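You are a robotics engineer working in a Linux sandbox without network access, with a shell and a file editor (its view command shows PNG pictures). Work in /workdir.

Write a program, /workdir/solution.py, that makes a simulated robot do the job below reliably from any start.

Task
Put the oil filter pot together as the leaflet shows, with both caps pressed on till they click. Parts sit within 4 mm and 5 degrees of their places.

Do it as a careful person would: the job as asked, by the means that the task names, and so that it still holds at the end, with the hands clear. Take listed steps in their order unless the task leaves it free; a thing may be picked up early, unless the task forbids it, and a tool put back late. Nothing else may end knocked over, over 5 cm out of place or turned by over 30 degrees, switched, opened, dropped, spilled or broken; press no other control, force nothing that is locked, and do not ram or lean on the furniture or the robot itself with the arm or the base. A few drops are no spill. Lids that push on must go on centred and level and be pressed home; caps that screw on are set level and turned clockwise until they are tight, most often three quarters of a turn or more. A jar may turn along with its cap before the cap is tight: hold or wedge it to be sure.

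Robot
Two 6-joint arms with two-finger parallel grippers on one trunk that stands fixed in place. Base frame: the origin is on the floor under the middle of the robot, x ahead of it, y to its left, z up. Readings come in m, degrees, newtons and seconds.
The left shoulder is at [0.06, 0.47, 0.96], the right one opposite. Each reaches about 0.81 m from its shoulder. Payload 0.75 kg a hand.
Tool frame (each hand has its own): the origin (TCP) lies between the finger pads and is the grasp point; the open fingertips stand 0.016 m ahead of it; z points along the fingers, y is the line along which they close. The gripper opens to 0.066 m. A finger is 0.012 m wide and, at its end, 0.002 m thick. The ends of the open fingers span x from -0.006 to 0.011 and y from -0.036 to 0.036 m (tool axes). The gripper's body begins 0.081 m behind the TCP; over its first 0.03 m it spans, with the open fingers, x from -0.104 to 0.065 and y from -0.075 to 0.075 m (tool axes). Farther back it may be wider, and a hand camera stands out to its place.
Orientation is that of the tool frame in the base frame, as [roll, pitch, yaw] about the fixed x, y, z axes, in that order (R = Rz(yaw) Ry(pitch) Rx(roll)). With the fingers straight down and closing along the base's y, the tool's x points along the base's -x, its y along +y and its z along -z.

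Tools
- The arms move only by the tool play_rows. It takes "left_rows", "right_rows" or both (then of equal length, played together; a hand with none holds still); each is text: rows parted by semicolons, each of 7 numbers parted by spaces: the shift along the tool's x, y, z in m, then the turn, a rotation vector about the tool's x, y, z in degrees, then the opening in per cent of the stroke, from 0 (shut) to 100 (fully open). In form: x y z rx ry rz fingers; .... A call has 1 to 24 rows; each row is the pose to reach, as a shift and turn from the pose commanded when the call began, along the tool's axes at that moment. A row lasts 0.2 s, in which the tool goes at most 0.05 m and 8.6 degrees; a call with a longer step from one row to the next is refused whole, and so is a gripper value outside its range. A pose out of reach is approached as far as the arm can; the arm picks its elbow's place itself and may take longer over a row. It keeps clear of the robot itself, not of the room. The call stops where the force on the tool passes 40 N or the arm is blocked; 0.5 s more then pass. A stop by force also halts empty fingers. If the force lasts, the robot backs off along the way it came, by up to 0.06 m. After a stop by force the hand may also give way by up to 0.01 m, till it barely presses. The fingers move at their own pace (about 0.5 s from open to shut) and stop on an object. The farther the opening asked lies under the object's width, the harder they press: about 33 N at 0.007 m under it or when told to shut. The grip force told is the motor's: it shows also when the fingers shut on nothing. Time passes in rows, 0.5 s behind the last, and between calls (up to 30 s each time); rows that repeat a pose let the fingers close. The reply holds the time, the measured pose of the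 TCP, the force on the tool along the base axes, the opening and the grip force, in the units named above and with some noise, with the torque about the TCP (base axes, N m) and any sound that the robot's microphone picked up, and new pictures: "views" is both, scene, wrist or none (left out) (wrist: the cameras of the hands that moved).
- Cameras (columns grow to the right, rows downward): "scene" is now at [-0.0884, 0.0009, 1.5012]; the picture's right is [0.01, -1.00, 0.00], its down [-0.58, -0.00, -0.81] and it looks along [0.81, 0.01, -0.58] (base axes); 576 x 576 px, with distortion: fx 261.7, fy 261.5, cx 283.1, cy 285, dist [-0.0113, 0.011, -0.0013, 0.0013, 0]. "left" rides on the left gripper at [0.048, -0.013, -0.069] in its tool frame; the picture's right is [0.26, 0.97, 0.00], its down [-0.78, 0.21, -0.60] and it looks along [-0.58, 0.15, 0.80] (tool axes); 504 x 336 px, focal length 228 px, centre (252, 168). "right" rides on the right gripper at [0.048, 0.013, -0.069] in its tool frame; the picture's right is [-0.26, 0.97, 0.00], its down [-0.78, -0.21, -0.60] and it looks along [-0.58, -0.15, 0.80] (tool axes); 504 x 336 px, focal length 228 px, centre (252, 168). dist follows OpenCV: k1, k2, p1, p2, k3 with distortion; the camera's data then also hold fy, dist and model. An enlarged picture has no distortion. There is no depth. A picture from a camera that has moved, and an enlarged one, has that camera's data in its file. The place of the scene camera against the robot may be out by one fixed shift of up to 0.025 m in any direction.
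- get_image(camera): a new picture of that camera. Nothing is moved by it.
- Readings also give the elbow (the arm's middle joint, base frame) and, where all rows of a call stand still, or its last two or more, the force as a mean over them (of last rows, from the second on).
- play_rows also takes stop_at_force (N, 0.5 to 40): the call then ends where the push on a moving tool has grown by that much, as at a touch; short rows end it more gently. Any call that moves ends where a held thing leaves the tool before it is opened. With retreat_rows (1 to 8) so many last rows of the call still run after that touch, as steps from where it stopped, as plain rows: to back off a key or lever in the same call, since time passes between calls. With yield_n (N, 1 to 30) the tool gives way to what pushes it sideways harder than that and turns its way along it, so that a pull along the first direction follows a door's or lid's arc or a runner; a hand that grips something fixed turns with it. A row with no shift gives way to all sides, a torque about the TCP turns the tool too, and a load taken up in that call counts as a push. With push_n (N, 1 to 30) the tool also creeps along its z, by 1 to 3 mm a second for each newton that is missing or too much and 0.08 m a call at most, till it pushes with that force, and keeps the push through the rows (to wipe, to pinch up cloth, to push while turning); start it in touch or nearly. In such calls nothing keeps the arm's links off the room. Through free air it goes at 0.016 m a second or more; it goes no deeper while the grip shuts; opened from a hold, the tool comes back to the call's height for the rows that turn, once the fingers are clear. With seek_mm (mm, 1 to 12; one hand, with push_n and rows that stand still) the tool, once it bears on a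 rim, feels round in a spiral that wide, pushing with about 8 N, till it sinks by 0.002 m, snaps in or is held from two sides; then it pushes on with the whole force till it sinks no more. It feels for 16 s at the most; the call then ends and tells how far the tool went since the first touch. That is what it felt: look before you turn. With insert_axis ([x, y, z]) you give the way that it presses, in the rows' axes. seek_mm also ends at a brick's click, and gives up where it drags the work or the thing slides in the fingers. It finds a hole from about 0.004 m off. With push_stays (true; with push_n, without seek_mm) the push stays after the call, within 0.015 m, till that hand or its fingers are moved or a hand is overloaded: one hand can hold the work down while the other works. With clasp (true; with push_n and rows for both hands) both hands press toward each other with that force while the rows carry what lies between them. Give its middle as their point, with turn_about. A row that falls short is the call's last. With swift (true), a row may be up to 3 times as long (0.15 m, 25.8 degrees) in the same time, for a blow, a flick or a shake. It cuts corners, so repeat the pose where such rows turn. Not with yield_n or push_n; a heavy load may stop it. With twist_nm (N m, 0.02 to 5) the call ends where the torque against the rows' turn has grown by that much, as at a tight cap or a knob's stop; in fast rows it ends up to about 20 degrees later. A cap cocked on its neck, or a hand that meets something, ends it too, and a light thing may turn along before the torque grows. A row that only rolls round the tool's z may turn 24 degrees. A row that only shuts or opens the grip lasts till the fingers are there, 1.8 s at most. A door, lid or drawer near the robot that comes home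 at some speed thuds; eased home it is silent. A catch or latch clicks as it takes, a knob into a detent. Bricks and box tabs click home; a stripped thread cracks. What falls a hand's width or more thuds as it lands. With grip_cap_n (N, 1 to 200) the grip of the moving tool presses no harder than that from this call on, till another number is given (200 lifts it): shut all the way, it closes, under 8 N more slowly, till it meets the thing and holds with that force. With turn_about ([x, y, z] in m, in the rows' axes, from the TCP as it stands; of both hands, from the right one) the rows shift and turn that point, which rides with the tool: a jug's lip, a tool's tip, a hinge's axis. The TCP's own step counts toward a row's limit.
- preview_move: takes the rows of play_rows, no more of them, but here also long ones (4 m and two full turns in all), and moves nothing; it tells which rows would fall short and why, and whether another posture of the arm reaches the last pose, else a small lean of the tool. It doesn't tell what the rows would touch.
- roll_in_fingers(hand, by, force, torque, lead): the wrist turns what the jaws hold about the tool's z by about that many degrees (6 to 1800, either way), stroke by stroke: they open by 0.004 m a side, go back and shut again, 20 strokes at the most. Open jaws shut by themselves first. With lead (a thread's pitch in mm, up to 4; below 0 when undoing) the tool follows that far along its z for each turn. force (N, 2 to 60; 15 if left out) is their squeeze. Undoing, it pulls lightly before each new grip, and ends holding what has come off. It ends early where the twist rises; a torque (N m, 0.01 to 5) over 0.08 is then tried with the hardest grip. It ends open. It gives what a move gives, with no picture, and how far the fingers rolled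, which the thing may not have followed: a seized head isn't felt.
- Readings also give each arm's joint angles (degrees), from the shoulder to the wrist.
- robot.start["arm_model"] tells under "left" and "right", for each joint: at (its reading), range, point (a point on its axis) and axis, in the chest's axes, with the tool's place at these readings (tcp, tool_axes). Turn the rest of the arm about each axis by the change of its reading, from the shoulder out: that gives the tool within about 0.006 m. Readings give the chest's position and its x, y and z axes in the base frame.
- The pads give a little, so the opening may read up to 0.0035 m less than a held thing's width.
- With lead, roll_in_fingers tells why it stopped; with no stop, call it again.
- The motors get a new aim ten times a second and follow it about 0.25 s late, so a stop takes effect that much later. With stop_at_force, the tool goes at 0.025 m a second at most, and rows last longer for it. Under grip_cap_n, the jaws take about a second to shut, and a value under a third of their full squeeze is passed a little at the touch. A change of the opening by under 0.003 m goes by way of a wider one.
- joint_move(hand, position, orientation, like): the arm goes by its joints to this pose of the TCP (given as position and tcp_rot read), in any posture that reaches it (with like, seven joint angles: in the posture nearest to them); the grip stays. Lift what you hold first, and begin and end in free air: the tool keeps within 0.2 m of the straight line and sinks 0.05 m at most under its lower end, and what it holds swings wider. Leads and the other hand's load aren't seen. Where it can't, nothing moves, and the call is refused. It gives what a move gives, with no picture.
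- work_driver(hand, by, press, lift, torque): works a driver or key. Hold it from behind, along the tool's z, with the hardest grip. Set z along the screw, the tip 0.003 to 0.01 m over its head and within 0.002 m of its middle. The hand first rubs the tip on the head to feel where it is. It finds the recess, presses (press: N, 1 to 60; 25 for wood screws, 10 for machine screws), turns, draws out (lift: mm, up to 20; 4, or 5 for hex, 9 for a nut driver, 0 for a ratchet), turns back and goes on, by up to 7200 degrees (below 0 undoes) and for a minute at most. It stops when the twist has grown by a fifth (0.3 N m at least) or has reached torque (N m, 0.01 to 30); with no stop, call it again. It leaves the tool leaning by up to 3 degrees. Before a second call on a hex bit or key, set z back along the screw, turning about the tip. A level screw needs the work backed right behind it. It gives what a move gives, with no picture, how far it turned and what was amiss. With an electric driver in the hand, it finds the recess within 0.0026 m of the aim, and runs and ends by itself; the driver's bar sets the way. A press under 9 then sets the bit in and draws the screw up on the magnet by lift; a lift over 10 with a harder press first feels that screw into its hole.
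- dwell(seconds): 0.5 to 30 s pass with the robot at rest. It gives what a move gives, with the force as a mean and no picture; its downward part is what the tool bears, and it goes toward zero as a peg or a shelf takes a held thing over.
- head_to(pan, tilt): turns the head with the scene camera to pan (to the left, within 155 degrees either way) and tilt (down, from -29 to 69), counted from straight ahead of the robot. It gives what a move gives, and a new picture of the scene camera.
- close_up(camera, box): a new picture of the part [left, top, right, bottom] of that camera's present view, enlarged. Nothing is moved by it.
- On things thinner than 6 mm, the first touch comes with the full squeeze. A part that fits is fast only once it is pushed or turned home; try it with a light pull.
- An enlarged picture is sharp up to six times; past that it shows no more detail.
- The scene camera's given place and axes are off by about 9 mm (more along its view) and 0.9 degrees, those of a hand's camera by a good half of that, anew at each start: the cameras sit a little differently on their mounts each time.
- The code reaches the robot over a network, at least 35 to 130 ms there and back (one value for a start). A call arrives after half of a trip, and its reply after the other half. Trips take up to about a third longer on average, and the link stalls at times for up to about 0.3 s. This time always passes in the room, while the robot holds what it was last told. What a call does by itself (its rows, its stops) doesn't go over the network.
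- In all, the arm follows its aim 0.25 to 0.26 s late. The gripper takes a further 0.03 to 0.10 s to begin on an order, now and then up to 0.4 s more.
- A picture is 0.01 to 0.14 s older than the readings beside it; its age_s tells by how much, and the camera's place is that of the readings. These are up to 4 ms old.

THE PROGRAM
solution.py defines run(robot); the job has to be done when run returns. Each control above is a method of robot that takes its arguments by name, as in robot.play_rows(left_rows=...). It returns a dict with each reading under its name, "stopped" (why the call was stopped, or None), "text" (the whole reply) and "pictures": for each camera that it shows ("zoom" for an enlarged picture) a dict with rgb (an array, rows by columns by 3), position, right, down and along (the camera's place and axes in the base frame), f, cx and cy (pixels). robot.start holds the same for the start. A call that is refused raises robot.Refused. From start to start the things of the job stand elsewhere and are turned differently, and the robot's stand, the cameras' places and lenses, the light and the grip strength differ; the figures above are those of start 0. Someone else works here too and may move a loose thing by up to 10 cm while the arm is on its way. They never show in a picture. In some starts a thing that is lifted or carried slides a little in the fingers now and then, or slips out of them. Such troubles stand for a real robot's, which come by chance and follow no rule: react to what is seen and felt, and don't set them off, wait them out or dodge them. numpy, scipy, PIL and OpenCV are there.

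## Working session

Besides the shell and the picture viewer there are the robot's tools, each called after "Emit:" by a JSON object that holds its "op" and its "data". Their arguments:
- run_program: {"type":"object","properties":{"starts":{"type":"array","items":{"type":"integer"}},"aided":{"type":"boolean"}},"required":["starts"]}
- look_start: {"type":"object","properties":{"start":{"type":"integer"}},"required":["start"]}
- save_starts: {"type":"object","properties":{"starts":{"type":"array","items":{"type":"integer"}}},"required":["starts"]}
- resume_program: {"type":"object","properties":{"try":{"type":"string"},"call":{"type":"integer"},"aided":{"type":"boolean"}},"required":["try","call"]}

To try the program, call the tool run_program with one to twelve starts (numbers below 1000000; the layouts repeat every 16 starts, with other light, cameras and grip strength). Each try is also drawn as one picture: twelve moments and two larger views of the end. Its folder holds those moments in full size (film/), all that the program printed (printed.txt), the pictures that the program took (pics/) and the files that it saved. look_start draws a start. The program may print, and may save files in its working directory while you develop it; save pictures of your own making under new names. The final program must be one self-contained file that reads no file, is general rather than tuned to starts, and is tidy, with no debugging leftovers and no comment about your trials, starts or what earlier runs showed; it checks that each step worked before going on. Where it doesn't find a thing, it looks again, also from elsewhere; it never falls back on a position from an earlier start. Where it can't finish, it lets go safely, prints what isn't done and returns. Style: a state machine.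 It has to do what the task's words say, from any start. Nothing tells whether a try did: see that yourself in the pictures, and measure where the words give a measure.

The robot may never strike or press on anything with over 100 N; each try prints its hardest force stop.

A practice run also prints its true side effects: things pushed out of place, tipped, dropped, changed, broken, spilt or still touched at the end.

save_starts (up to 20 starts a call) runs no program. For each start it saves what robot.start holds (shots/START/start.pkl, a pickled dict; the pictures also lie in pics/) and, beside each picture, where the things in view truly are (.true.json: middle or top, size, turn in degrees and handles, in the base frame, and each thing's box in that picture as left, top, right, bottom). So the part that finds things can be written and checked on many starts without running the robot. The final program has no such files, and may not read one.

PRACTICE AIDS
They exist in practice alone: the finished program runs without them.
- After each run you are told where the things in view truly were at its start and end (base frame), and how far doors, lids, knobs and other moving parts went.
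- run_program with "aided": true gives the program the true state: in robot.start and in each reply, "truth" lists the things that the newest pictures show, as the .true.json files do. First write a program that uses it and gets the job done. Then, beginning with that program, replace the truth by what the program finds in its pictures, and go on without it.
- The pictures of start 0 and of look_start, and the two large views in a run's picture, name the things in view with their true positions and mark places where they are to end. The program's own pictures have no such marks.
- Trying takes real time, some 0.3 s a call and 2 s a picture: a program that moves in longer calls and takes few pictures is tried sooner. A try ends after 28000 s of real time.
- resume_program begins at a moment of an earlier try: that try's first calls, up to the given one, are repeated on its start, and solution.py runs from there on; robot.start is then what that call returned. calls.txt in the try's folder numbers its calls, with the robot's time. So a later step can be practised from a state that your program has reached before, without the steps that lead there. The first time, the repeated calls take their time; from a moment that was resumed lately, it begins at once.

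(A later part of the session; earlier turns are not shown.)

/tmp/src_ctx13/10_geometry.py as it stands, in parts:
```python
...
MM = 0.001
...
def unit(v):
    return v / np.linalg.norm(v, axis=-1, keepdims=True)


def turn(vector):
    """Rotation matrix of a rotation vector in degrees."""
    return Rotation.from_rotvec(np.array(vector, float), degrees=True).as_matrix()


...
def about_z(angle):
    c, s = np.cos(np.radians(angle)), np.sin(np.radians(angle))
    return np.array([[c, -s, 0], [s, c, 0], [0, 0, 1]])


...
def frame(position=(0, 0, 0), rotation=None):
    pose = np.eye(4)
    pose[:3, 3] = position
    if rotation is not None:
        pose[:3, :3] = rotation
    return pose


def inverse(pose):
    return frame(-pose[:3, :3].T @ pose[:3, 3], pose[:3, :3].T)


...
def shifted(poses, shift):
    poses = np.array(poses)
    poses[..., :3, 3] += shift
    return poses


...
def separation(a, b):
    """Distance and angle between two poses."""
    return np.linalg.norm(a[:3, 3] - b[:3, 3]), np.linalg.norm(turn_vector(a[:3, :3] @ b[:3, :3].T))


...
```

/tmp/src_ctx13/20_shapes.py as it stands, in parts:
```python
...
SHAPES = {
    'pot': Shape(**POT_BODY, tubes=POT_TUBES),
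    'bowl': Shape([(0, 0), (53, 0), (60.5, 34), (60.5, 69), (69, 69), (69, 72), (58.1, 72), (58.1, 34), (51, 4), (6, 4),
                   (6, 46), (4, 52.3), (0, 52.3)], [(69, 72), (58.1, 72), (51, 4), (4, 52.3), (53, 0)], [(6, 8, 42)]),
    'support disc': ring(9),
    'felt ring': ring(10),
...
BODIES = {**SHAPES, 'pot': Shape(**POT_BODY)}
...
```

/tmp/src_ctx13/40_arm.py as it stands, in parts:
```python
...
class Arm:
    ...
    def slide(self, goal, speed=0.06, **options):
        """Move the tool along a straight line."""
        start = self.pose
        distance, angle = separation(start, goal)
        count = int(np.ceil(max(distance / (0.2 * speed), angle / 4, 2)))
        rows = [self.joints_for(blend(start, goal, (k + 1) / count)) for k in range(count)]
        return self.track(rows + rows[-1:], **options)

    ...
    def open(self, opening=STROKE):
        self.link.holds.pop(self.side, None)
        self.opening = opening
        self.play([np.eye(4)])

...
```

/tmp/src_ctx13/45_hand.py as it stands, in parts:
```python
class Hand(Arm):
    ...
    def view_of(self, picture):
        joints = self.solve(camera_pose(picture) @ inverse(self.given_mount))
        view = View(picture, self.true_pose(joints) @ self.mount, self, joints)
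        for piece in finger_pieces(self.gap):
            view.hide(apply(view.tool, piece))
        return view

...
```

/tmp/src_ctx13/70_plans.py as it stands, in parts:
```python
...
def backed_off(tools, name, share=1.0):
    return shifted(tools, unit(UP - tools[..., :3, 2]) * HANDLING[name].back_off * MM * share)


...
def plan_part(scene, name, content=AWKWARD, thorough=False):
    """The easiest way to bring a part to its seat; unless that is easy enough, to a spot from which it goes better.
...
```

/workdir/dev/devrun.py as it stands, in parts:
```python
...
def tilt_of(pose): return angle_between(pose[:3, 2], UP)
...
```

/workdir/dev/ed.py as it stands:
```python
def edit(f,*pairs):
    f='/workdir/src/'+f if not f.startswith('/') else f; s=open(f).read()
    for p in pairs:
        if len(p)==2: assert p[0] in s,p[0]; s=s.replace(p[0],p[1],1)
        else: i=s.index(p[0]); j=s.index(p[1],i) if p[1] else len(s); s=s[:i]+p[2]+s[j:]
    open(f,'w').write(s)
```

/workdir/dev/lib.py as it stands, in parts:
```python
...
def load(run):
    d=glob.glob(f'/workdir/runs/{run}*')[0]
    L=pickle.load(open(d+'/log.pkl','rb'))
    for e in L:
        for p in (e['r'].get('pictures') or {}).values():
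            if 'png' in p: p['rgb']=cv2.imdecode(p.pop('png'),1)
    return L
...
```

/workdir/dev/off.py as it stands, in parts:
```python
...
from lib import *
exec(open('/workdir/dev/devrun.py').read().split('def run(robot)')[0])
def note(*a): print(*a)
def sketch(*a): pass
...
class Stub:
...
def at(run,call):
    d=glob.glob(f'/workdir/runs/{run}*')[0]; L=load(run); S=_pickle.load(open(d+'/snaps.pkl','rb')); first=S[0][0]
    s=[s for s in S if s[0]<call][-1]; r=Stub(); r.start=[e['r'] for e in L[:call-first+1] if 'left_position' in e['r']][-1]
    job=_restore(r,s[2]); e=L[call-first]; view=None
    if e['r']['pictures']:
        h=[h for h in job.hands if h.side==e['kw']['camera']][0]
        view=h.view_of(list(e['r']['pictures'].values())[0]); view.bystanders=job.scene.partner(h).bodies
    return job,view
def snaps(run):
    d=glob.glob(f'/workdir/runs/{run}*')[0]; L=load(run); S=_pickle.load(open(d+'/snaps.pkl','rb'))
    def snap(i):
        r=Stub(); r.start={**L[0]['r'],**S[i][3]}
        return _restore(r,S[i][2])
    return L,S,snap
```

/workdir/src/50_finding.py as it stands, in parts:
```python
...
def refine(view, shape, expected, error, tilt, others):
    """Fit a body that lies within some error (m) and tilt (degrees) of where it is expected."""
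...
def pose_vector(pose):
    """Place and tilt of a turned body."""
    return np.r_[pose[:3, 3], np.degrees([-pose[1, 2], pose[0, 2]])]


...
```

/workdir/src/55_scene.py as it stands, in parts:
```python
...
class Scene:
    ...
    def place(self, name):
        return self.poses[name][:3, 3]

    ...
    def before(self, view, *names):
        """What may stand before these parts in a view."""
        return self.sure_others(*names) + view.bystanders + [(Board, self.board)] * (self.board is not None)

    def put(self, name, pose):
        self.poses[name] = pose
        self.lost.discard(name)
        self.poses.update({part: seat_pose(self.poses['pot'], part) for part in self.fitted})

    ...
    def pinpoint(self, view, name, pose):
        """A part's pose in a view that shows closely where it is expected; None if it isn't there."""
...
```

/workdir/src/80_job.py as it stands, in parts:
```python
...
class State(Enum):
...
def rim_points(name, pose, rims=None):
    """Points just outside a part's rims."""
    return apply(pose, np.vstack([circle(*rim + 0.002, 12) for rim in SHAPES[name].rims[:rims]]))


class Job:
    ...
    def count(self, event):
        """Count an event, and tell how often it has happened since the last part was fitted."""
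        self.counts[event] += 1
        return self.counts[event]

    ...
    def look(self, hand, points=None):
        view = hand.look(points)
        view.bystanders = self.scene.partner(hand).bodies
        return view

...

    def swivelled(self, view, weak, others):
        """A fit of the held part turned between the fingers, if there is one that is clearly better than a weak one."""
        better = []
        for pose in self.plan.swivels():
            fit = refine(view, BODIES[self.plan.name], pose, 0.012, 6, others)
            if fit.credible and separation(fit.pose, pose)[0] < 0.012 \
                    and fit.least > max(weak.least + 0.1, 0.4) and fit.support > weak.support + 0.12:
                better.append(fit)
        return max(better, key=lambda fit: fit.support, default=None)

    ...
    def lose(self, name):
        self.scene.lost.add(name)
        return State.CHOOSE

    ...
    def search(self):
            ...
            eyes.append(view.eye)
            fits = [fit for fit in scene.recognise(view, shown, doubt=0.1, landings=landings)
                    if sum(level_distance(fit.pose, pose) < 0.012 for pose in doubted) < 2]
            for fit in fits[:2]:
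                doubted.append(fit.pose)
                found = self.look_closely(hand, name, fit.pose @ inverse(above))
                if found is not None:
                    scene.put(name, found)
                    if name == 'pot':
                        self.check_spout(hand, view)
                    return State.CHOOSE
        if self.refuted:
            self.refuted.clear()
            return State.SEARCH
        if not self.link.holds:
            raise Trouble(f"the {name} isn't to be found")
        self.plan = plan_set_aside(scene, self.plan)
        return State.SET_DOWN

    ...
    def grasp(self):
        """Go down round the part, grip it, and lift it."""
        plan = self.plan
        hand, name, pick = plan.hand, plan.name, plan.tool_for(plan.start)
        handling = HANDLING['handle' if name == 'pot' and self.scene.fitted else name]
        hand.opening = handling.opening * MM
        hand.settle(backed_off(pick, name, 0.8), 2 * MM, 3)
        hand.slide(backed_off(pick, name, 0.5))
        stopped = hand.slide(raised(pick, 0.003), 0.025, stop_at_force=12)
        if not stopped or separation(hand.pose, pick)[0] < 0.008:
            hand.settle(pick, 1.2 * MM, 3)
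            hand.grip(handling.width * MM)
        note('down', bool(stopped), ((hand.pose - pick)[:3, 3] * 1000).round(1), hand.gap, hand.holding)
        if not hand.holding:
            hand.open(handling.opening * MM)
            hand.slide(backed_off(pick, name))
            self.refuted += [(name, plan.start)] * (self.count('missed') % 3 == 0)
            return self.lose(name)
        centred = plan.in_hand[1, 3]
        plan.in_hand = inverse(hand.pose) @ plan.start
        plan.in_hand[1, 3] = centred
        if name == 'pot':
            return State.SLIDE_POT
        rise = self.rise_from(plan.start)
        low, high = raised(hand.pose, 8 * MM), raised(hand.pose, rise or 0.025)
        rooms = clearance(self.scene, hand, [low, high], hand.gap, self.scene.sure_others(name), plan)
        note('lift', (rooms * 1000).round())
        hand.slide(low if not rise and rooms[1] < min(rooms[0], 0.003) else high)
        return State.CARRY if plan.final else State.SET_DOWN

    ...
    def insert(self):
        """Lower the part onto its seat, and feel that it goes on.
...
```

```bash
cd /workdir/dev && export OMP_NUM_THREADS=1 OPENBLAS_NUM_THREADS=1; cat > /tmp/e.py <<'EOF'
import sys; sys.path.insert(0,'/workdir/dev')
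from ed import edit
edit('80_job.py',
("""        if not hand.holding:
            hand.open(handling.opening * MM)
""","""        if name == 'pot':
            return State.SLIDE_POT
""","""        centred = plan.in_hand[1, 3]
        plan.in_hand = inverse(hand.pose) @ plan.start
        plan.in_hand[1, 3] = centred
        if not (hand.holding and (name == 'pot' or self.shows_in_hand())):
            hand.open(handling.opening * MM)
            hand.slide(backed_off(pick, name))
            self.refuted += [(name, plan.start)] * (self.count('missed') % 3 == 0)
            return self.lose(name)
"""),
("""        \"\"\"Go down round the part, grip it, and lift it.\"\"\"
""","""        \"\"\"Go down round the part, grip it, check the grip, and lift it.\"\"\"
"""),
("""    def swivelled(self""","""    def shows_in_hand(self):
        \"\"\"Whether the fingers hold the part as was planned. One that has been moved may be caught elsewhere.

        A part that is found in the same place again and again only shows badly.
        \"\"\"
        plan = self.plan
        view = self.look(plan.hand, rim_points(plan.name, plan.part))
        fit = refine(view, BODIES[plan.name], plan.part, 0.007, 4, self.scene.before(view, plan.name))
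        note('GRIP', plan.name, 'sup %.2f %.2f seen %.2f' % (fit.support, fit.least, fit.seen), ((pose_vector(fit.pose) - pose_vector(plan.part)) * [1e3, 1e3, 1e3, 1, 1]).round(1))
        sketch(view, plan.name, fit, [])
        return fit.support > 0.42 or self.count('doubted') > 2

    def swivelled(self"""))
EOF
python3 /tmp/e.py; ./mk.sh; cat > /tmp/t5.py <<'EOF'
import sys; sys.path.insert(0,'/workdir/dev')
from off import *
from collections import defaultdict
rng=np.random.default_rng(0); T=defaultdict(list); F=defaultdict(list)
for d in sorted(glob.glob('/workdir/runs/04[02]*'))[int(sys.argv[1])::2]:
    run=d.split('/')[-1]; L,S,snap=snaps(run)
    for i,s in enumerate(S):
        if s[1]=='ALIGN' and S[i-1][1]=='CARRY':
            job=snap(i); p=job.plan; e=L[s[0]+1]
            if not e['r']['pictures']: continue
            v=p.hand.view_of(list(e['r']['pictures'].values())[0]); v.bystanders=[]
            T[p.name].append(refine(v,BODIES[p.name],p.part,.007,4,[]).support)
            for k in range(2):
                a=rng.uniform(0,6.3); r=rng.uniform(.03,.06)
                F[p.name].append(refine(v,BODIES[p.name],shifted(p.part,np.array([np.cos(a),np.sin(a),0])*r),.007,4,[]).support)
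for n in T: print(n,'true',np.sort(T[n])[:4].round(2),'false',np.sort(F[n])[-6:].round(2),len(F[n]))
EOF
python3 /tmp/t5.py 0 > /tmp/o1 2>&1 & python3 /tmp/t5.py 1 > /tmp/o2 2>&1; wait; cat /tmp/o1 /tmp/o2; sed -n 33,135p ../src/70_plans.py
```

```text
bowl true [0.58 0.59 0.65 0.68] false [0.31 0.31 0.33 0.35 0.37 0.45] 22
support disc true [0.66 0.67 0.67 0.68] false [0.21 0.21 0.24 0.25 0.25 0.27] 20
felt ring true [0.69 0.72 0.78 0.8 ] false [0.18 0.2  0.22 0.22 0.22 0.3 ] 18
cartridge true [0.54 0.58 0.59 0.62] false [0.35 0.35 0.36 0.37 0.37 0.49] 22
clamp cap true [0.85 0.86 0.86 0.86] false [0.24 0.25 0.25 0.25 0.3  0.51] 18
strainer true [0.72 0.8  0.8  0.81] false [0.24 0.25 0.25 0.25 0.25 0.33] 18
lid true [0.66 0.68 0.68 0.68] false [0.21 0.22 0.23 0.23 0.24 0.26] 18
spout cap true [0.7  0.81 0.82 0.83] false [0.35 0.35 0.4  0.47 0.57 0.73] 18
bowl true [0.37 0.76 0.78 0.79] false [0.2  0.25 0.25 0.28 0.3  0.42] 24
support disc true [0.73 0.74 0.75 0.75] false [0.2  0.2  0.22 0.23 0.25 0.28] 22
felt ring true [0.65 0.68 0.78 0.8 ] false [0.21 0.22 0.22 0.23 0.24 0.31] 22
cartridge true [0.63 0.64 0.64 0.66] false [0.31 0.35 0.41 0.41 0.42 0.45] 22
clamp cap true [0.78 0.82 0.83 0.83] false [0.23 0.23 0.26 0.31 0.38 0.62] 22
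strainer true [0.71 0.71 0.73 0.75] false [0.25 0.27 0.29 0.3  0.3  0.35] 20
lid true [0.58 0.59 0.63 0.63] false [0.18 0.19 0.21 0.23 0.23 0.31] 22
spout cap true [0.74 0.8  0.82 0.85] false [0.2  0.23 0.27 0.28 0.32 0.62] 20


@dataclass
class Option:
    """A hand with the tool's pose on a part, what one end of a carry costs with these, and the part's pose there."""
    cost: float
    hand: Hand
    grip: np.ndarray
    pose: np.ndarray


@dataclass
class Plan:
    """A part to be carried: by which hand, with which pose in it, from and to which pose, and whether to its seat."""
    name: str
    hand: Hand
    in_hand: np.ndarray
    start: np.ndarray
    goal: np.ndarray
    final: bool
    cost: float

    @classmethod
    def of(cls, name, pick, goal, final, cost):
        return cls(name, pick.hand, inverse(pick.grip), pick.pose, goal, final, cost)

    @property
    def part(self):
        """The part's pose while it is held."""
        return self.hand.pose @ self.in_hand

    @property
    def hold(self):
        return Option(0, self.hand, inverse(self.in_hand), self.part)

    def swivels(self):
        """Poses that the held part may have if it has turned between the fingers."""
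        pinch = frame((PINCH_X, 0, TIP_Z / 2))
        return [self.hand.pose @ pinch @ frame(rotation=about_y(angle)) @ inverse(pinch) @ self.in_hand
                for angle in span(36, 12)]

    def tool_for(self, pose):
        return pose @ inverse(self.in_hand)


def cheapest(choices):
    return min((choice for choice in choices if choice and choice.cost < np.inf), key=lambda c: c.cost, default=None)


@lru_cache(maxsize=None)
def grips(name):
    """The tool's poses in a part's frame, each to be turned about its axis, with what their lean costs."""
    handling, found = HANDLING[name], []
    for lean, tip, offset in product(range(-30, 56, 5), handling.tips, handling.offsets):
        rotation, angle = tool_rotation(0, lean), np.radians(lean)
        lead = np.clip((handling.top - tip) / 2 * np.tan(angle), -5, 5)
        on_part = np.array([0, offset, tip + (5 - abs(lead)) * abs(np.sin(angle))]) * MM
        found.append((frame(on_part - rotation @ (PINCH_X + lead * MM, 0, TIP_Z), rotation),
                      ((lean - 2) / 22) ** 2 + (tip - handling.tips[0]) / 4))
    return sorted(found, key=lambda option: option[1])


def backed_off(tools, name, share=1.0):
    return shifted(tools, unit(UP - tools[..., :3, 2]) * HANDLING[name].back_off * MM * share)


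def strain(scene, hand, name, stages, bodies):
    """What each of some short ways of the tool costs in reach and in room; infinite where it can't be done.

    stages holds the tool poses of all the ways, first at their lower ends and last at their upper ones.
    """
    leeways = np.minimum(hand.leeway(stages[0]), hand.leeway(stages[-1]))
    costs = np.where(leeways > -1, np.interp(leeways, (-1, 2, 14), (12, 2.6, 0)), np.inf)
    for index, tools in enumerate(stages):
        able = costs < np.inf
        if able.any():
            rooms = clearance(scene, hand, tools[able], HANDLING[name].opening * MM, bodies)
            cramped = np.interp(rooms / MM, (0, 3, 10 + 4 * index), (9, 1.4 - 0.25 * index, 0))
            costs[able] += np.where(rooms > 0, cramped, np.inf)
    return costs


def pick_costs(scene, hand, name, tools):
    return strain(scene, hand, name, [backed_off(tools, name, share) for share in (0, 0.45, 1)], scene.others())


def easiest_pick(scene, hand, name, grip):
    poses = scene.poses[name] @ TURNS
    costs = pick_costs(scene, hand, name, poses @ grip)
    return Option(costs.min(), hand, grip, poses[costs.argmin()])


def easiest_fit(scene, hand, name, grip):
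    """The easiest way to bring a part to its seat with this grip. A ring is let go as low as the fingers have room."""
    seat, pot = SEATS[name], scene.poses['pot']
    earlier = list(SEATS)[:list(SEATS).index(name)]
    bodies = scene.others(*earlier, name) + [(SHAPES[other], seat_pose(pot, other)) for other in earlier if other in LARGE]
    height = seat.home
    if seat.release:
        heights = np.r_[np.arange(seat.home + 3, seat.release, 3), seat.release]
        skin = apply(grip, hand_shape(round(STROKE / MM)).skin)
        rooms = [SHAPES['bowl'].distance(skin + UP * (h - SEATS['bowl'].home) * MM).min() for h in heights]
        height = next((h for h, room in zip(heights, rooms) if room > 3.5 * MM), seat.release)
```

```bash
cd /workdir/dev && export OMP_NUM_THREADS=1 OPENBLAS_NUM_THREADS=1; cat > /tmp/e.py <<'EOF'
import sys; sys.path.insert(0,'/workdir/dev')
from ed import edit
edit('80_job.py',
("""        return fit.support > 0.42 or self.count('doubted') > 2
""","""        return (fit.support > 0.45 and separation(fit.pose, plan.part)[0] < 0.013) or self.count('doubted') > 2
"""))
EOF
python3 /tmp/e.py; ./mk.sh; sed -n 135,235p ../src/70_plans.py; cat > /tmp/t6.py <<'EOF'
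import sys; sys.path.insert(0,'/workdir/dev')
from off import *
import time
job,view=at('042_start54',69); sc=job.scene; name='support disc'; sc.fallen=name
R=turn([-1,-29,0]); pose=frame(np.array([.504,.118,1.002])-R@SHAPES[name].middle,R)
pose=sc.pinpoint(view,name,pose); ax=sc.place('pot')
for ang in range(0,360,45):
    T=frame(ax,about_z(ang))@frame(-ax); sc.put(name,T@pose); t=time.time()
    p=plan_part(sc,name,5,True)
    print(ang,p and (p.hand.side,p.final,round(p.cost,1),round(180-tilt_of(p.in_hand))),round(time.time()-t,1))
EOF
python3 /tmp/t6.py
```

```text
        height = next((h for h, room in zip(heights, rooms) if room > 3.5 * MM), seat.release)
    poses = seat_pose(pot, name, height) @ TURNS
    stages = [raised(poses @ grip, share * (seat.entry + HEADROOM - height) * MM) for share in (0, 0.45, 1)]
    costs = strain(scene, hand, name, stages, bodies)
    return Option(costs.min() + (height - seat.home) / 25, hand, grip, poses[costs.argmin()])


def options(easiest, scene, name):
    """The ways to pick a part, or to fit it, with their lean counted in; the easiest first."""
    found = []
    for (grip, leaning), hand in product(grips(name), scene.hands):
        found.append(easiest(scene, hand, name, grip))
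        found[-1].cost += leaning
    return sorted((option for option in found if option.cost < np.inf), key=lambda option: option.cost)


def onward(scene, name, ways, share=1.0):
    """Which of these ways is the easiest when it also has to reach the part where it lies: the sum, the way, the pick."""
    best = np.inf, None, None
    for way in ways:
        if way.cost >= best[0]:
            break
        pick = easiest_pick(scene, way.hand, name, way.grip)
        if way.cost + share * pick.cost < best[0]:
            best = way.cost + share * pick.cost, way, pick
    return best


def pot_way(scene, pose):
    """The poses through which the pot slides to this one."""
    return [blend(scene.poses['pot'], pose, share) for share in np.linspace(0, 1, 7)]


def free_spots(name, scene, pot=None):
    """The places on the board where a part would stand free, also of the pot's way to a pose, and the room round each."""
    radius = SHAPES[name].radius
    spots = apply(scene.board, lattice(span(BOARD_HALF[0] - 0.6 * radius - 0.02, 0.02), span(0.42, 0.02), [0]))
    bodies = scene.others(name) + [(SHAPES['pot'], pose) for pose in ([] if pot is None else pot_way(scene, pot))]
    skins = np.vstack([apply(pose, shape.skin) for shape, pose in bodies])
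    rooms = np.linalg.norm(spots[:, None, :2] - skins[:, :2], axis=2).min(1) - radius
    return spots[rooms > 0.012], rooms[rooms > 0.012]


def plan_direct(scene, name):
    """The easiest way to bring a part to its seat in one go."""
    best = None
    for (grip, leaning), hand in product(grips(name), scene.hands):
        if best and leaning + 1.5 > best.cost:
            break
        fit = easiest_fit(scene, hand, name, grip)
        if fit.cost < np.inf:
            pick = easiest_pick(scene, hand, name, grip)
            best = cheapest([best, Plan.of(name, pick, fit.pose, True, pick.cost + fit.cost + leaning)])
    return best


def plan_relay(scene, later, name, picks):
    """The easiest way to put a part by, on a spot from which it can go to its seat once the scene is as it is later."""
    fits, best = options(easiest_fit, later, name) if picks else [], None
    if not fits:
        return None
    spots, rooms = free_spots(name, scene, later.poses['pot'])
    reach = np.max([np.linalg.norm((spots - way.hand.shoulder)[:, :2], axis=1) for way in (picks[0], fits[0])], 0)
    distances = np.linalg.norm(spots - scene.place(name), axis=1)
    merits = np.minimum(rooms, 0.06) - 2 * np.maximum(reach - 0.52, 0) - 0.1 * distances
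    for spot in (frame(spots[k]) for k in peaks(spots, merits, 8, 0.03)):
        if best and best.cost < picks[0].cost + fits[0].cost + 1.5:
            break
        second = onward(later.supposing(name, spot), name, fits)[0]
        if second + picks[0].cost < (best.cost if best else np.inf):
            first, pick, down = onward(scene.supposing(name, spot), name, picks, 0.5)
            best = cheapest([best, pick and Plan.of(name, pick, down.pose, False, first + second)])
    return best


def plan_part(scene, name, content=AWKWARD, thorough=False):
    """The easiest way to bring a part to its seat; unless that is easy enough, to a spot from which it goes better.

    If thorough, the room along the whole way counts, not only that at its ends.
    """
    direct = plan_direct(scene, name)
    if direct and thorough:
        above = (SEATS[name].entry + HEADROOM) * MM - (direct.goal - scene.poses['pot'])[2, 3]
        ends = [raised(direct.tool_for(direct.start), 0.02), raised(direct.tool_for(direct.goal), above)]
        spare = route(scene, direct.hand, ends, HANDLING[name].width * MM, scene.others(name), direct)[1]
        direct.cost += np.interp(spare, (-0.04, -0.012), (12, 0))
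    if direct and direct.cost < content:
        return direct
    relay = plan_relay(scene, scene, name, options(easiest_pick, scene, name))
    return relay if relay and (not direct or relay.cost + 2.5 < direct.cost) else direct


def plan_held(scene, plan):
    """Where the part that a hand holds can go with the grip that it has."""
    fit = easiest_fit(scene, plan.hand, plan.name, plan.hold.grip)
    if fit.cost < np.inf:
        return Plan.of(plan.name, plan.hold, fit.pose, True, fit.cost)
    return plan_relay(scene, scene, plan.name, [plan.hold])


def plan_set_aside(scene, plan):
0 None 0.3
45 None 0.3
90 None 0.3
135 None 0.2
180 None 0.3
225 None 0.3
270 None 0.3
315 None 0.4
```

```bash
cd /workdir/dev && export OMP_NUM_THREADS=1 OPENBLAS_NUM_THREADS=1; cat > /tmp/t7.py <<'EOF'
import sys; sys.path.insert(0,'/workdir/dev')
from lib import *
import re
E=[]
for d in sorted(glob.glob('/workdir/runs/042*')):
    run=d.split('/')[-1]; L=load(run)
    for l in open(d+'/notes.txt'):
        m=re.match(r'(\d+) ECC (\w+) \[(.*?)\] (\S+) \[(.*)\] \[(.*)\]',l)
        if not m: continue
        t={x['name']:x for x in L[int(m[1])]['r']['truth']}; key={'strainer':'mesh strainer','lid':'oil pot lid'}[m[2]]
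        if key not in t or 'oil filter pot' not in t: continue
        p=t['oil filter pot']; a=np.radians(p['yaw']); ax=np.array(p['centre'][:2])-0.0023*np.array([np.cos(a),np.sin(a)])
        tr=(ax-t[key]['centre'][:2])*1000; est=np.array(m[3].split(),float); v=unit(np.array(m[6].split(),float)[:2])
        dz=t[key]['centre'][2]*1000-{'strainer':1055,'lid':1075}[m[2]]; e=est[:2]-tr; E.append((e@v,e@[-v[1],v[0]]))
        print(run[-2:],m[1],m[2][:3],'est',est,'true',tr.round(1),'dz',dz.round(),'h',m[4],'along %.1f across %.1f'%E[-1],m[5][20:])
print(np.mean(E,0),np.std(E,0))
EOF
python3 /tmp/t7.py; grep -n "HANDLING\|backed_off(" ../src/*.py | cut -c1-165; sed -n 235,275p ../src/70_plans.py
```

```text
../src/70_plans.py:17:HANDLING = {
../src/70_plans.py:85:    handling, found = HANDLING[name], []
../src/70_plans.py:95:def backed_off(tools, name, share=1.0):
../src/70_plans.py:96:    return shifted(tools, unit(UP - tools[..., :3, 2]) * HANDLING[name].back_off * MM * share)
../src/70_plans.py:109:            rooms = clearance(scene, hand, tools[able], HANDLING[name].opening * MM, bodies)
../src/70_plans.py:116:    return strain(scene, hand, name, [backed_off(tools, name, share) for share in (0, 0.45, 1)], scene.others())
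../src/70_plans.py:219:        spare = route(scene, direct.hand, ends, HANDLING[name].width * MM, scene.others(name), direct)[1]
../src/80_job.py:245:        worker = hand_shape(round(HANDLING[plan.name].opening))
../src/80_job.py:390:        self.travel(hand, backed_off(plan.tool_for(plan.start), name), plan.tool_for(plan.start))
../src/80_job.py:404:        if separation(hand.pose, backed_off(pick, name))[0] > 0.02:
../src/80_job.py:405:            self.travel(hand, backed_off(pick, name), pick)
../src/80_job.py:412:        handling = HANDLING['handle' if name == 'pot' and self.scene.fitted else name]
../src/80_job.py:414:        hand.settle(backed_off(pick, name, 0.8), 2 * MM, 3)
../src/80_job.py:415:        hand.slide(backed_off(pick, name, 0.5))
../src/80_job.py:426:            hand.slide(backed_off(pick, name))
../src/80_job.py:448:        hand.open(HANDLING['pot'].opening * MM)
../src/80_job.py:449:        hand.slide(backed_off(hand.pose, 'pot'))
../src/80_job.py:461:        hand.open(HANDLING[plan.name].opening * MM)
../src/80_job.py:462:        hand.slide(backed_off(hand.pose, plan.name))
../src/80_job.py:533:                  [(hand_shape(round(HANDLING[plan.name].opening)), raised(plan.hand.pose, 0.03))])
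../src/80_job.py:562:        hand.open(HANDLING[plan.name].opening * MM)
../src/80_job.py:605:        hand.open(HANDLING[plan.name].opening * MM)
../src/80_job.py:614:            self.plan.hand.open(HANDLING['pot'].opening * MM)
def plan_set_aside(scene, plan):
    """The nearest free spot for the part that a hand holds; failing that, the one that it came from."""
    spots = free_spots(plan.name, scene)[0]
    for spot in spots[np.argsort(np.linalg.norm(spots - plan.start[:3, 3], axis=1))][:40]:
        down = easiest_pick(scene.supposing(plan.name, frame(spot)), plan.hand, plan.name, plan.hold.grip)
        if down.cost < AWKWARD:
            return Plan.of(plan.name, plan.hold, down.pose, False, down.cost)
    return Plan.of(plan.name, plan.hold, plan.start, False, AWKWARD)


def waiting_pose(scene, plan):
    """The tool's pose with which a part comes over its seat. A large part is drawn in a little for the reach. The spout
    cap stands so far aside that the hand's own camera sees the spout, whose distance one camera alone can't tell."""
    hand, seat, down = plan.hand, SEATS[plan.name], plan.tool_for(plan.goal)
    rise = (seat.entry + HEADROOM) * MM - (plan.goal - scene.poses['pot'])[2, 3]
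    asides = [unit((hand.shoulder - down[:3, 3]) * [1, 1, 0]) * 0.03 * (plan.name in LARGE)]
    if seat.host == 'spout':
        asides += [*circle(0.015, 0, 8), *circle(0.03, 0, 8)]
    tools = np.array([raised(shifted(down, aside), rise + extra) for aside in asides for extra in (0.012, 0.006, 0)])
    merits = 4 * np.minimum(hand.leeway(tools), 0) - 0.004 * np.arange(len(tools))
    if seat.host == 'spout':
        lens, tip = hand.lens(hand.gap), apply(seat_pose(scene.poses['pot'], plan.name, seat.entry), circle(0.011, 0, 12))
        merits += [unhidden(lens, apply(inverse(tool), tip), [(SHAPES[plan.name], plan.in_hand)]).mean() for tool in tools]
        merits += 200 * np.minimum(clearance(scene, hand, tools, hand.gap, scene.others(plan.name), plan), 0.012)
    return tools[merits.argmax()]


# -- the pot is slid to where the arms can reach into it and get at every part

def at_its_turn(scene, name):
    """The scene as it will be when this part is next."""
    scene = scene.supposing('pot', scene.poses['pot'])
    for earlier in scene.pending[:scene.pending.index(name)]:
        scene.fit(earlier)
    return scene


def plan_pot(scene, pose):
    """The easiest way to slide the pot to another pose: by its rim while it is empty, else by its handle."""
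    best, later = None, scene.supposing('pot', pose)
    held, turns = ('handle', HANDLE_TURNS) if scene.fitted else ('pot', TURNS)Traceback (most recent call last):
  File "/tmp/t7.py", line 15, in <module>
    print(run[-2:],m[1],m[2][:3],'est',est,'true',tr.round(1),'dz',dz.round(),'h',m[4],'along %.1f across %.1f'%E[-1],m[5][20:])
                                                                   ^^^^^^^^
AttributeError: 'float' object has no attribute 'round'
```

```bash
cd /workdir/dev && export OMP_NUM_THREADS=1 OPENBLAS_NUM_THREADS=1; sed -i "s/dz.round()/round(dz)/" /tmp/t7.py; python3 /tmp/t7.py; sed -n 270,300p ../src/70_plans.py; grep -n "Option(\|Plan(\|Plan.of(\|pick_costs(\|strain(\|grips(" ../src/*.py | cut -c1-150; sed -n 1,22p ../src/10_geometry.py; sed -n 30,52p devrun.py
```

```text
50 143 str est [-0.4  0.7 -1.1] true [0.  0.3] dz 1 h 114.9 along 0.4 across 0.3 (0.85, 0.61, 1.0)
50 168 lid est [-0.5  2.  -0.9] true [0.  1.3] dz 4 h 127.1 along 0.9 across -0.1 (0.9, 0.78, 0.98)
50 171 lid est [-1.4  0.2 -0.7] true [-1.   0.3] dz 0 h 123.3 along 0.2 across 0.4 0.89, 0.77, 0.97)
53 175 str est [ 2.5  1.2 -1.9] true [2.2 0.3] dz 2 h 114.9 along 0.9 across -0.2 (0.74, 0.63, 1.0)
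53 178 str est [ 0.9  0.3 -1.9] true [ 0.2 -0.7] dz 2 h 115.5 along 1.1 across -0.6 (0.76, 0.59, 1.0)
53 216 lid est [ 0.8 -1.8 -1.1] true [ 0.2 -2.7] dz 0 h 122.2 along 1.0 across -0.5 (0.79, 0.62, 1.0)
53 219 lid est [ 0.  -1.4 -1.9] true [-0.8 -1.7] dz 2 h 124.1 along 0.4 across -0.8 (0.8, 0.67, 1.0)
56 165 str est [-2.6 -0.1 -1.6] true [-2.7  0.6] dz 0 h 114.1 along -0.6 across 0.3 0.76, 0.64, 1.0)
56 168 str est [-2.5 -0.2 -1.6] true [-2.7  0.6] dz 0 h 114.2 along -0.7 across 0.3 (0.78, 0.66, 1.0)
56 171 str est [-0.   1.3 -1.5] true [0.3 1.6] dz 0 h 113.8 along -0.0 across 0.4 (0.76, 0.64, 1.0)
56 202 lid est [-0.3  0.8 -0.7] true [0.3 1.6] dz 0 h 124.4 along -0.7 across 0.7 0.83, 0.73, 1.0)
58 207 str est [-0.8  1.5 -1.6] true [-0.8  1.5] dz 0 h 113.7 along 0.0 across 0.0 (0.86, 0.79, 1.0)
58 210 str est [ 0.9  0.6 -1.5] true [0.2 0.5] dz 4 h 117.8 along 0.0 across -0.7 (0.84, 0.74, 1.0)
58 259 lid est [-0.1 -0.8 -0.8] true [ 0.2 -1.5] dz 0 h 123.7 along 0.8 across -0.2 (0.73, 0.42, 1.0)
60 143 str est [ 0.6 -0.6 -1.4] true [ 1.2 -1.5] dz 0 h 112.1 along 1.0 across 0.5 (0.87, 0.79, 1.0)
60 181 lid est [ 2.3 -1.1 -1. ] true [ 2.2 -0.5] dz 0 h 123.6 along -0.6 across -0.3 (0.77, 0.6, 0.97)
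60 183 lid est [ 1.1 -0.7 -1.1] true [ 1.2 -0.5] dz 1 h 124.4 along -0.3 across 0.1 (0.74, 0.58, 0.98)
61 254 str est [-1.5  0.4  1.8] true [ 1.  -1.8] dz 2 h 115.4 along -1.9 across -2.7 (0.74, 0.59, 1.0)
61 256 str est [0. 0. 0.] true [ 2.  -2.8] dz 0 h 114.0 along -2.6 across -2.2 (0.76, 0.62, 1.0)
61 313 lid est [ 0.9 -1.9 -2.9] true [-0.  -3.8] dz 1 h 124.5 along -1.9 across -0.9 (0.74, 0.69, 0.98)
61 315 lid est [-0.5 -1.1 -2.9] true [-2.  -2.8] dz 2 h 125.2 along -2.3 across -0.4 (0.75, 0.71, 0.98)
62 173 str est [-1.   1.4 -0.8] true [-1.   1.1] dz 1 h 115.2 along 0.3 across -0.1 (0.85, 0.69, 1.0)
62 175 str est [-0.5  0.7 -0.9] true [-0.   0.1] dz 2 h 115.8 along 0.7 across 0.4 (0.84, 0.64, 1.0)
62 202 lid est [-0.6  0.7 -0.9] true [-0.   0.1] dz 2 h 124.4 along 0.7 across 0.5 (0.8, 0.64, 1.0)
63 181 str est [-0.7  0.6 -1.9] true [0.1 1.3] dz 2 h 116.4 along 1.0 across -0.2 (0.69, 0.54, 0.96)
63 234 lid est [-1.5  0.6 -1.6] true [-0.9  1.3] dz 1 h 124.5 along 0.8 across -0.5 (0.85, 0.8, 1.0)
63 237 lid est [-1.   0.5 -1.8] true [-0.9  1.3] dz 1 h 124.1 along 0.8 across 0.0 (0.83, 0.8, 1.0)
64 188 str est [ 0.6 -1.2 -1.8] true [ 1.1 -2.7] dz 4 h 116.8 along 1.6 across 0.3 (0.75, 0.56, 1.0)
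64 227 lid est [-0.4 -2.7 -0.7] true [ 0.1 -2.7] dz 2 h 124.9 along 0.3 across 0.4 0.79, 0.67, 0.98)
64 230 lid est [-0.4 -2.7 -0.9] true [ 0.1 -2.7] dz 0 h 123.4 along 0.3 across 0.4 0.81, 0.69, 0.98)
64 233 lid est [ 0.7 -0.8 -0.8] true [ 1.1 -0.7] dz 0 h 123.6 along 0.2 across 0.4 0.8, 0.68, 0.98)
67 290 str est [-0.8 -0.  -1.8] true [-1.   1.3] dz 3 h 116.9 along 0.6 across 1.2 (0.77, 0.59, 1.0)
67 336 lid est [-0.1  0.4 -1. ] true [0.  1.3] dz 2 h 125.1 along 0.6 across 0.7 0.78, 0.6, 1.0)
[ 0.09637339 -0.08705985] [0.99882317 0.75835686]


def plan_pot(scene, pose):
    """The easiest way to slide the pot to another pose: by its rim while it is empty, else by its handle."""
    best, later = None, scene.supposing('pot', pose)
    held, turns = ('handle', HANDLE_TURNS) if scene.fitted else ('pot', TURNS)
    for (grip, leaning), hand in product(grips(held), scene.hands):
        if best and leaning > best.cost:
            break
        costs = sum(pick_costs(then, hand, 'pot', then.poses['pot'] @ turns @ grip) for then in (scene, later)) + leaning
        grip = turns[costs.argmin()] @ grip
        best = cheapest([best, Plan('pot', hand, inverse(grip), scene.poses['pot'], pose, False, costs.min())])
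    return best


def in_the_way(scene, pose):
    """The loose parts that the pot would come too near on its way to this pose, or that it would overhang there."""
    backs = np.array([inverse(on_way) for on_way in pot_way(scene, pose)])
    rooms = {name: SHAPES['pot'].distance(apply_each(backs @ scene.poses[name], SHAPES[name].skin)).min(1)
             for name in scene.pending}
    above = {name: SHAPES['pot'].distance(apply(backs[-1] @ raised(scene.poses[name], 0.05), SHAPES[name].skin)).min()
             for name in scene.pending}
    return [name for name, room in rooms.items() if room.min() < min(0.014, room[0] - 0.002) or above[name] < 0.008]


def pot_places(scene, boxed_in):
    """Poses for the pot on the board, in three lists with the most promising first: where one hand can fill it while
    the other looks on, where it gives room to pick a part that is now boxed in, and where one hand fills it alone."""
    pot = scene.poses['pot']
    hands = sorted(scene.hands, key=lambda hand: np.linalg.norm(hand.shoulder - scene.place('bowl')))
    along = apply(inverse(scene.board), pot[:3, 3])[1]
../src/70_plans.py:66:        return Option(0, self.hand, inverse(self.in_hand), self.part)
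../src/70_plans.py:83:def grips(name):
../src/70_plans.py:99:def strain(scene, hand, name, stages, bodies):
../src/70_plans.py:115:def pick_costs(scene, hand, name, tools):
../src/70_plans.py:116:    return strain(scene, hand, name, [backed_off(tools, name, share) for share in (0, 0.45, 1)], scene.others())
../src/70_plans.py:121:    costs = pick_costs(scene, hand, name, poses @ grip)
../src/70_plans.py:122:    return Option(costs.min(), hand, grip, poses[costs.argmin()])
../src/70_plans.py:138:    costs = strain(scene, hand, name, stages, bodies)
../src/70_plans.py:139:    return Option(costs.min() + (height - seat.home) / 25, hand, grip, poses[costs.argmin()])
../src/70_plans.py:145:    for (grip, leaning), hand in product(grips(name), scene.hands):
../src/70_plans.py:181:    for (grip, leaning), hand in product(grips(name), scene.hands):
../src/70_plans.py:187:            best = cheapest([best, Plan.of(name, pick, fit.pose, True, pick.cost + fit.cost + leaning)])
../src/70_plans.py:206:            best = cheapest([best, pick and Plan.of(name, pick, down.pose, False, first + second)])
../src/70_plans.py:231:        return Plan.of(plan.name, plan.hold, fit.pose, True, fit.cost)
../src/70_plans.py:241:            return Plan.of(plan.name, plan.hold, down.pose, False, down.cost)
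../src/70_plans.py:242:    return Plan.of(plan.name, plan.hold, plan.start, False, AWKWARD)
../src/70_plans.py:276:    for (grip, leaning), hand in product(grips(held), scene.hands):
../src/70_plans.py:279:        costs = sum(pick_costs(then, hand, 'pot', then.poses['pot'] @ turns @ grip) for then in (scene, later)) + leaning
../src/70_plans.py:281:        best = cheapest([best, Plan('pot', hand, inverse(grip), scene.poses['pot'], pose, False, costs.min())])
from collections import Counter
from copy import copy
from dataclasses import dataclass
from enum import Enum, auto
from functools import lru_cache, reduce
from itertools import product

import cv2
import numpy as np
from numpy.lib.stride_tricks import sliding_window_view
from scipy.optimize import least_squares
from scipy.spatial.transform import Rotation

MM = 0.001
UP = np.array([0.0, 0.0, 1.0])
COUNTER_Z, BOARD_Z = 0.914, 0.926


# ---------------------------------------------------------------- geometry

def unit(v):
    return v / np.linalg.norm(v, axis=-1, keepdims=True)
    _rec.sketches.append((len(_rec.log) - 1, name, view.project(apply(fit.pose, p)), fit.pose, view.pose))
def _freeze(x):
    if isinstance(x, Hand): return ('hand', x.side)
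    if isinstance(x, Plan): return ('plan', {k: _freeze(v) for k, v in vars(x).items()})
    if isinstance(x, list): return [_freeze(v) for v in x]
    if isinstance(x, Fit): return ('fit', vars(x))
    if isinstance(x, tuple): return ('tuple', [_freeze(v) for v in x])
    if isinstance(x, Counter): return ('counter', {str(k): v for k, v in x.items()})
    if isinstance(x, Exception): return str(x)
    return x
def _thaw(x, job):
    if isinstance(x, list): return [_thaw(v, job) for v in x]
    if isinstance(x, tuple) and x and isinstance(x[0], str):
        if x[0] == 'fit': return Fit(**x[1])
        if x[0] == 'tuple': return tuple(_thaw(v, job) for v in x[1])
        if x[0] == 'hand': return next(h for h in job.hands if h.side == x[1])
        if x[0] == 'plan': return Plan(**{k: _thaw(v, job) for k, v in x[1].items()})
        if x[0] == 'counter': return Counter({State[k[6:]] if k.startswith('State.') else k: v for k, v in x[1].items() if isinstance(k, str)})
    return x
def _snap(job):
    return _pickle.dumps(dict(job={k: _freeze(v) for k, v in vars(job).items() if k not in ('hands', 'scene', 'link')},
        scene={k: v for k, v in vars(job.scene).items() if k not in ('hands', 'surveyed')}, link=dict(sounds=job.link.sounds, holds=job.link.holds),
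        hands=[{k: v for k, v in vars(h).items() if k != 'link'} for h in job.hands]))
```

```bash
cd /workdir; ls; ls dev; wc -l src/*.py; ls runs | tail -30
```

```text
dev
mont.py
pics
runs
shots
solution.py
src
src_ctx4_backup
start0
tab.py
base.py
boxed.py
boxed2.py
c1.py
c2.py
c3.py
c4.py
c5.py
c6.py
cart.py
cmd.py
cover.py
devrun.py
drops.py
e1.py
e2.py
e3.py
e4.py
e5.py
e6.py
ecc.py
eccv.py
ed.py
f1.py
f2.py
f3.py
f4.py
fg.py
fg2.py
final.sh
fs.py
g1.py
g2.py
g3.py
g4.py
geo.py
geo2.py
geo3.py
gist.sh
inject.py
ins.py
insp.py
land.py
lib.py
lint.py
m1.py
m2.py
m3.py
m4.py
m5.py
m6.py
margins.py
mk.sh
mock.py
mock2.py
moves.py
nt.sh
off.py
p1.py
p2.py
p3.py
p4.py
pa.py
pb.py
rim.py
rim2.py
rim3.py
ringcol.py
ro.py
ro2.py
s1.py
s2.py
s3.py
s4.py
s5.py
s6.py
s7.py
s8.py
sk.py
slips.py
spset.py
sup.py
sur.py
surv.py
t.py
top.py
tr.py
v1.py
v2.py
vis0.py
wait.py
why.py
   140 src/10_geometry.py
   211 src/20_shapes.py
    40 src/25_leaflet.py
   209 src/30_vision.py
   209 src/40_arm.py
    60 src/45_hand.py
   218 src/50_finding.py
   311 src/55_scene.py
   127 src/60_routes.py
   371 src/70_plans.py
   635 src/80_job.py
  2531 total
037_start39
038_start33
038_start34
038_start36
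038_start37
038_start40
039_start34
040_start38
040_start44
040_start46
040_start47
040_start48
040_start49
040_start51
040_start52
040_start55
040_start57
041_start51
042_start50
042_start53
042_start54
042_start56
042_start58
042_start59
042_start60
042_start61
042_start62
042_start63
042_start64
042_start67
```

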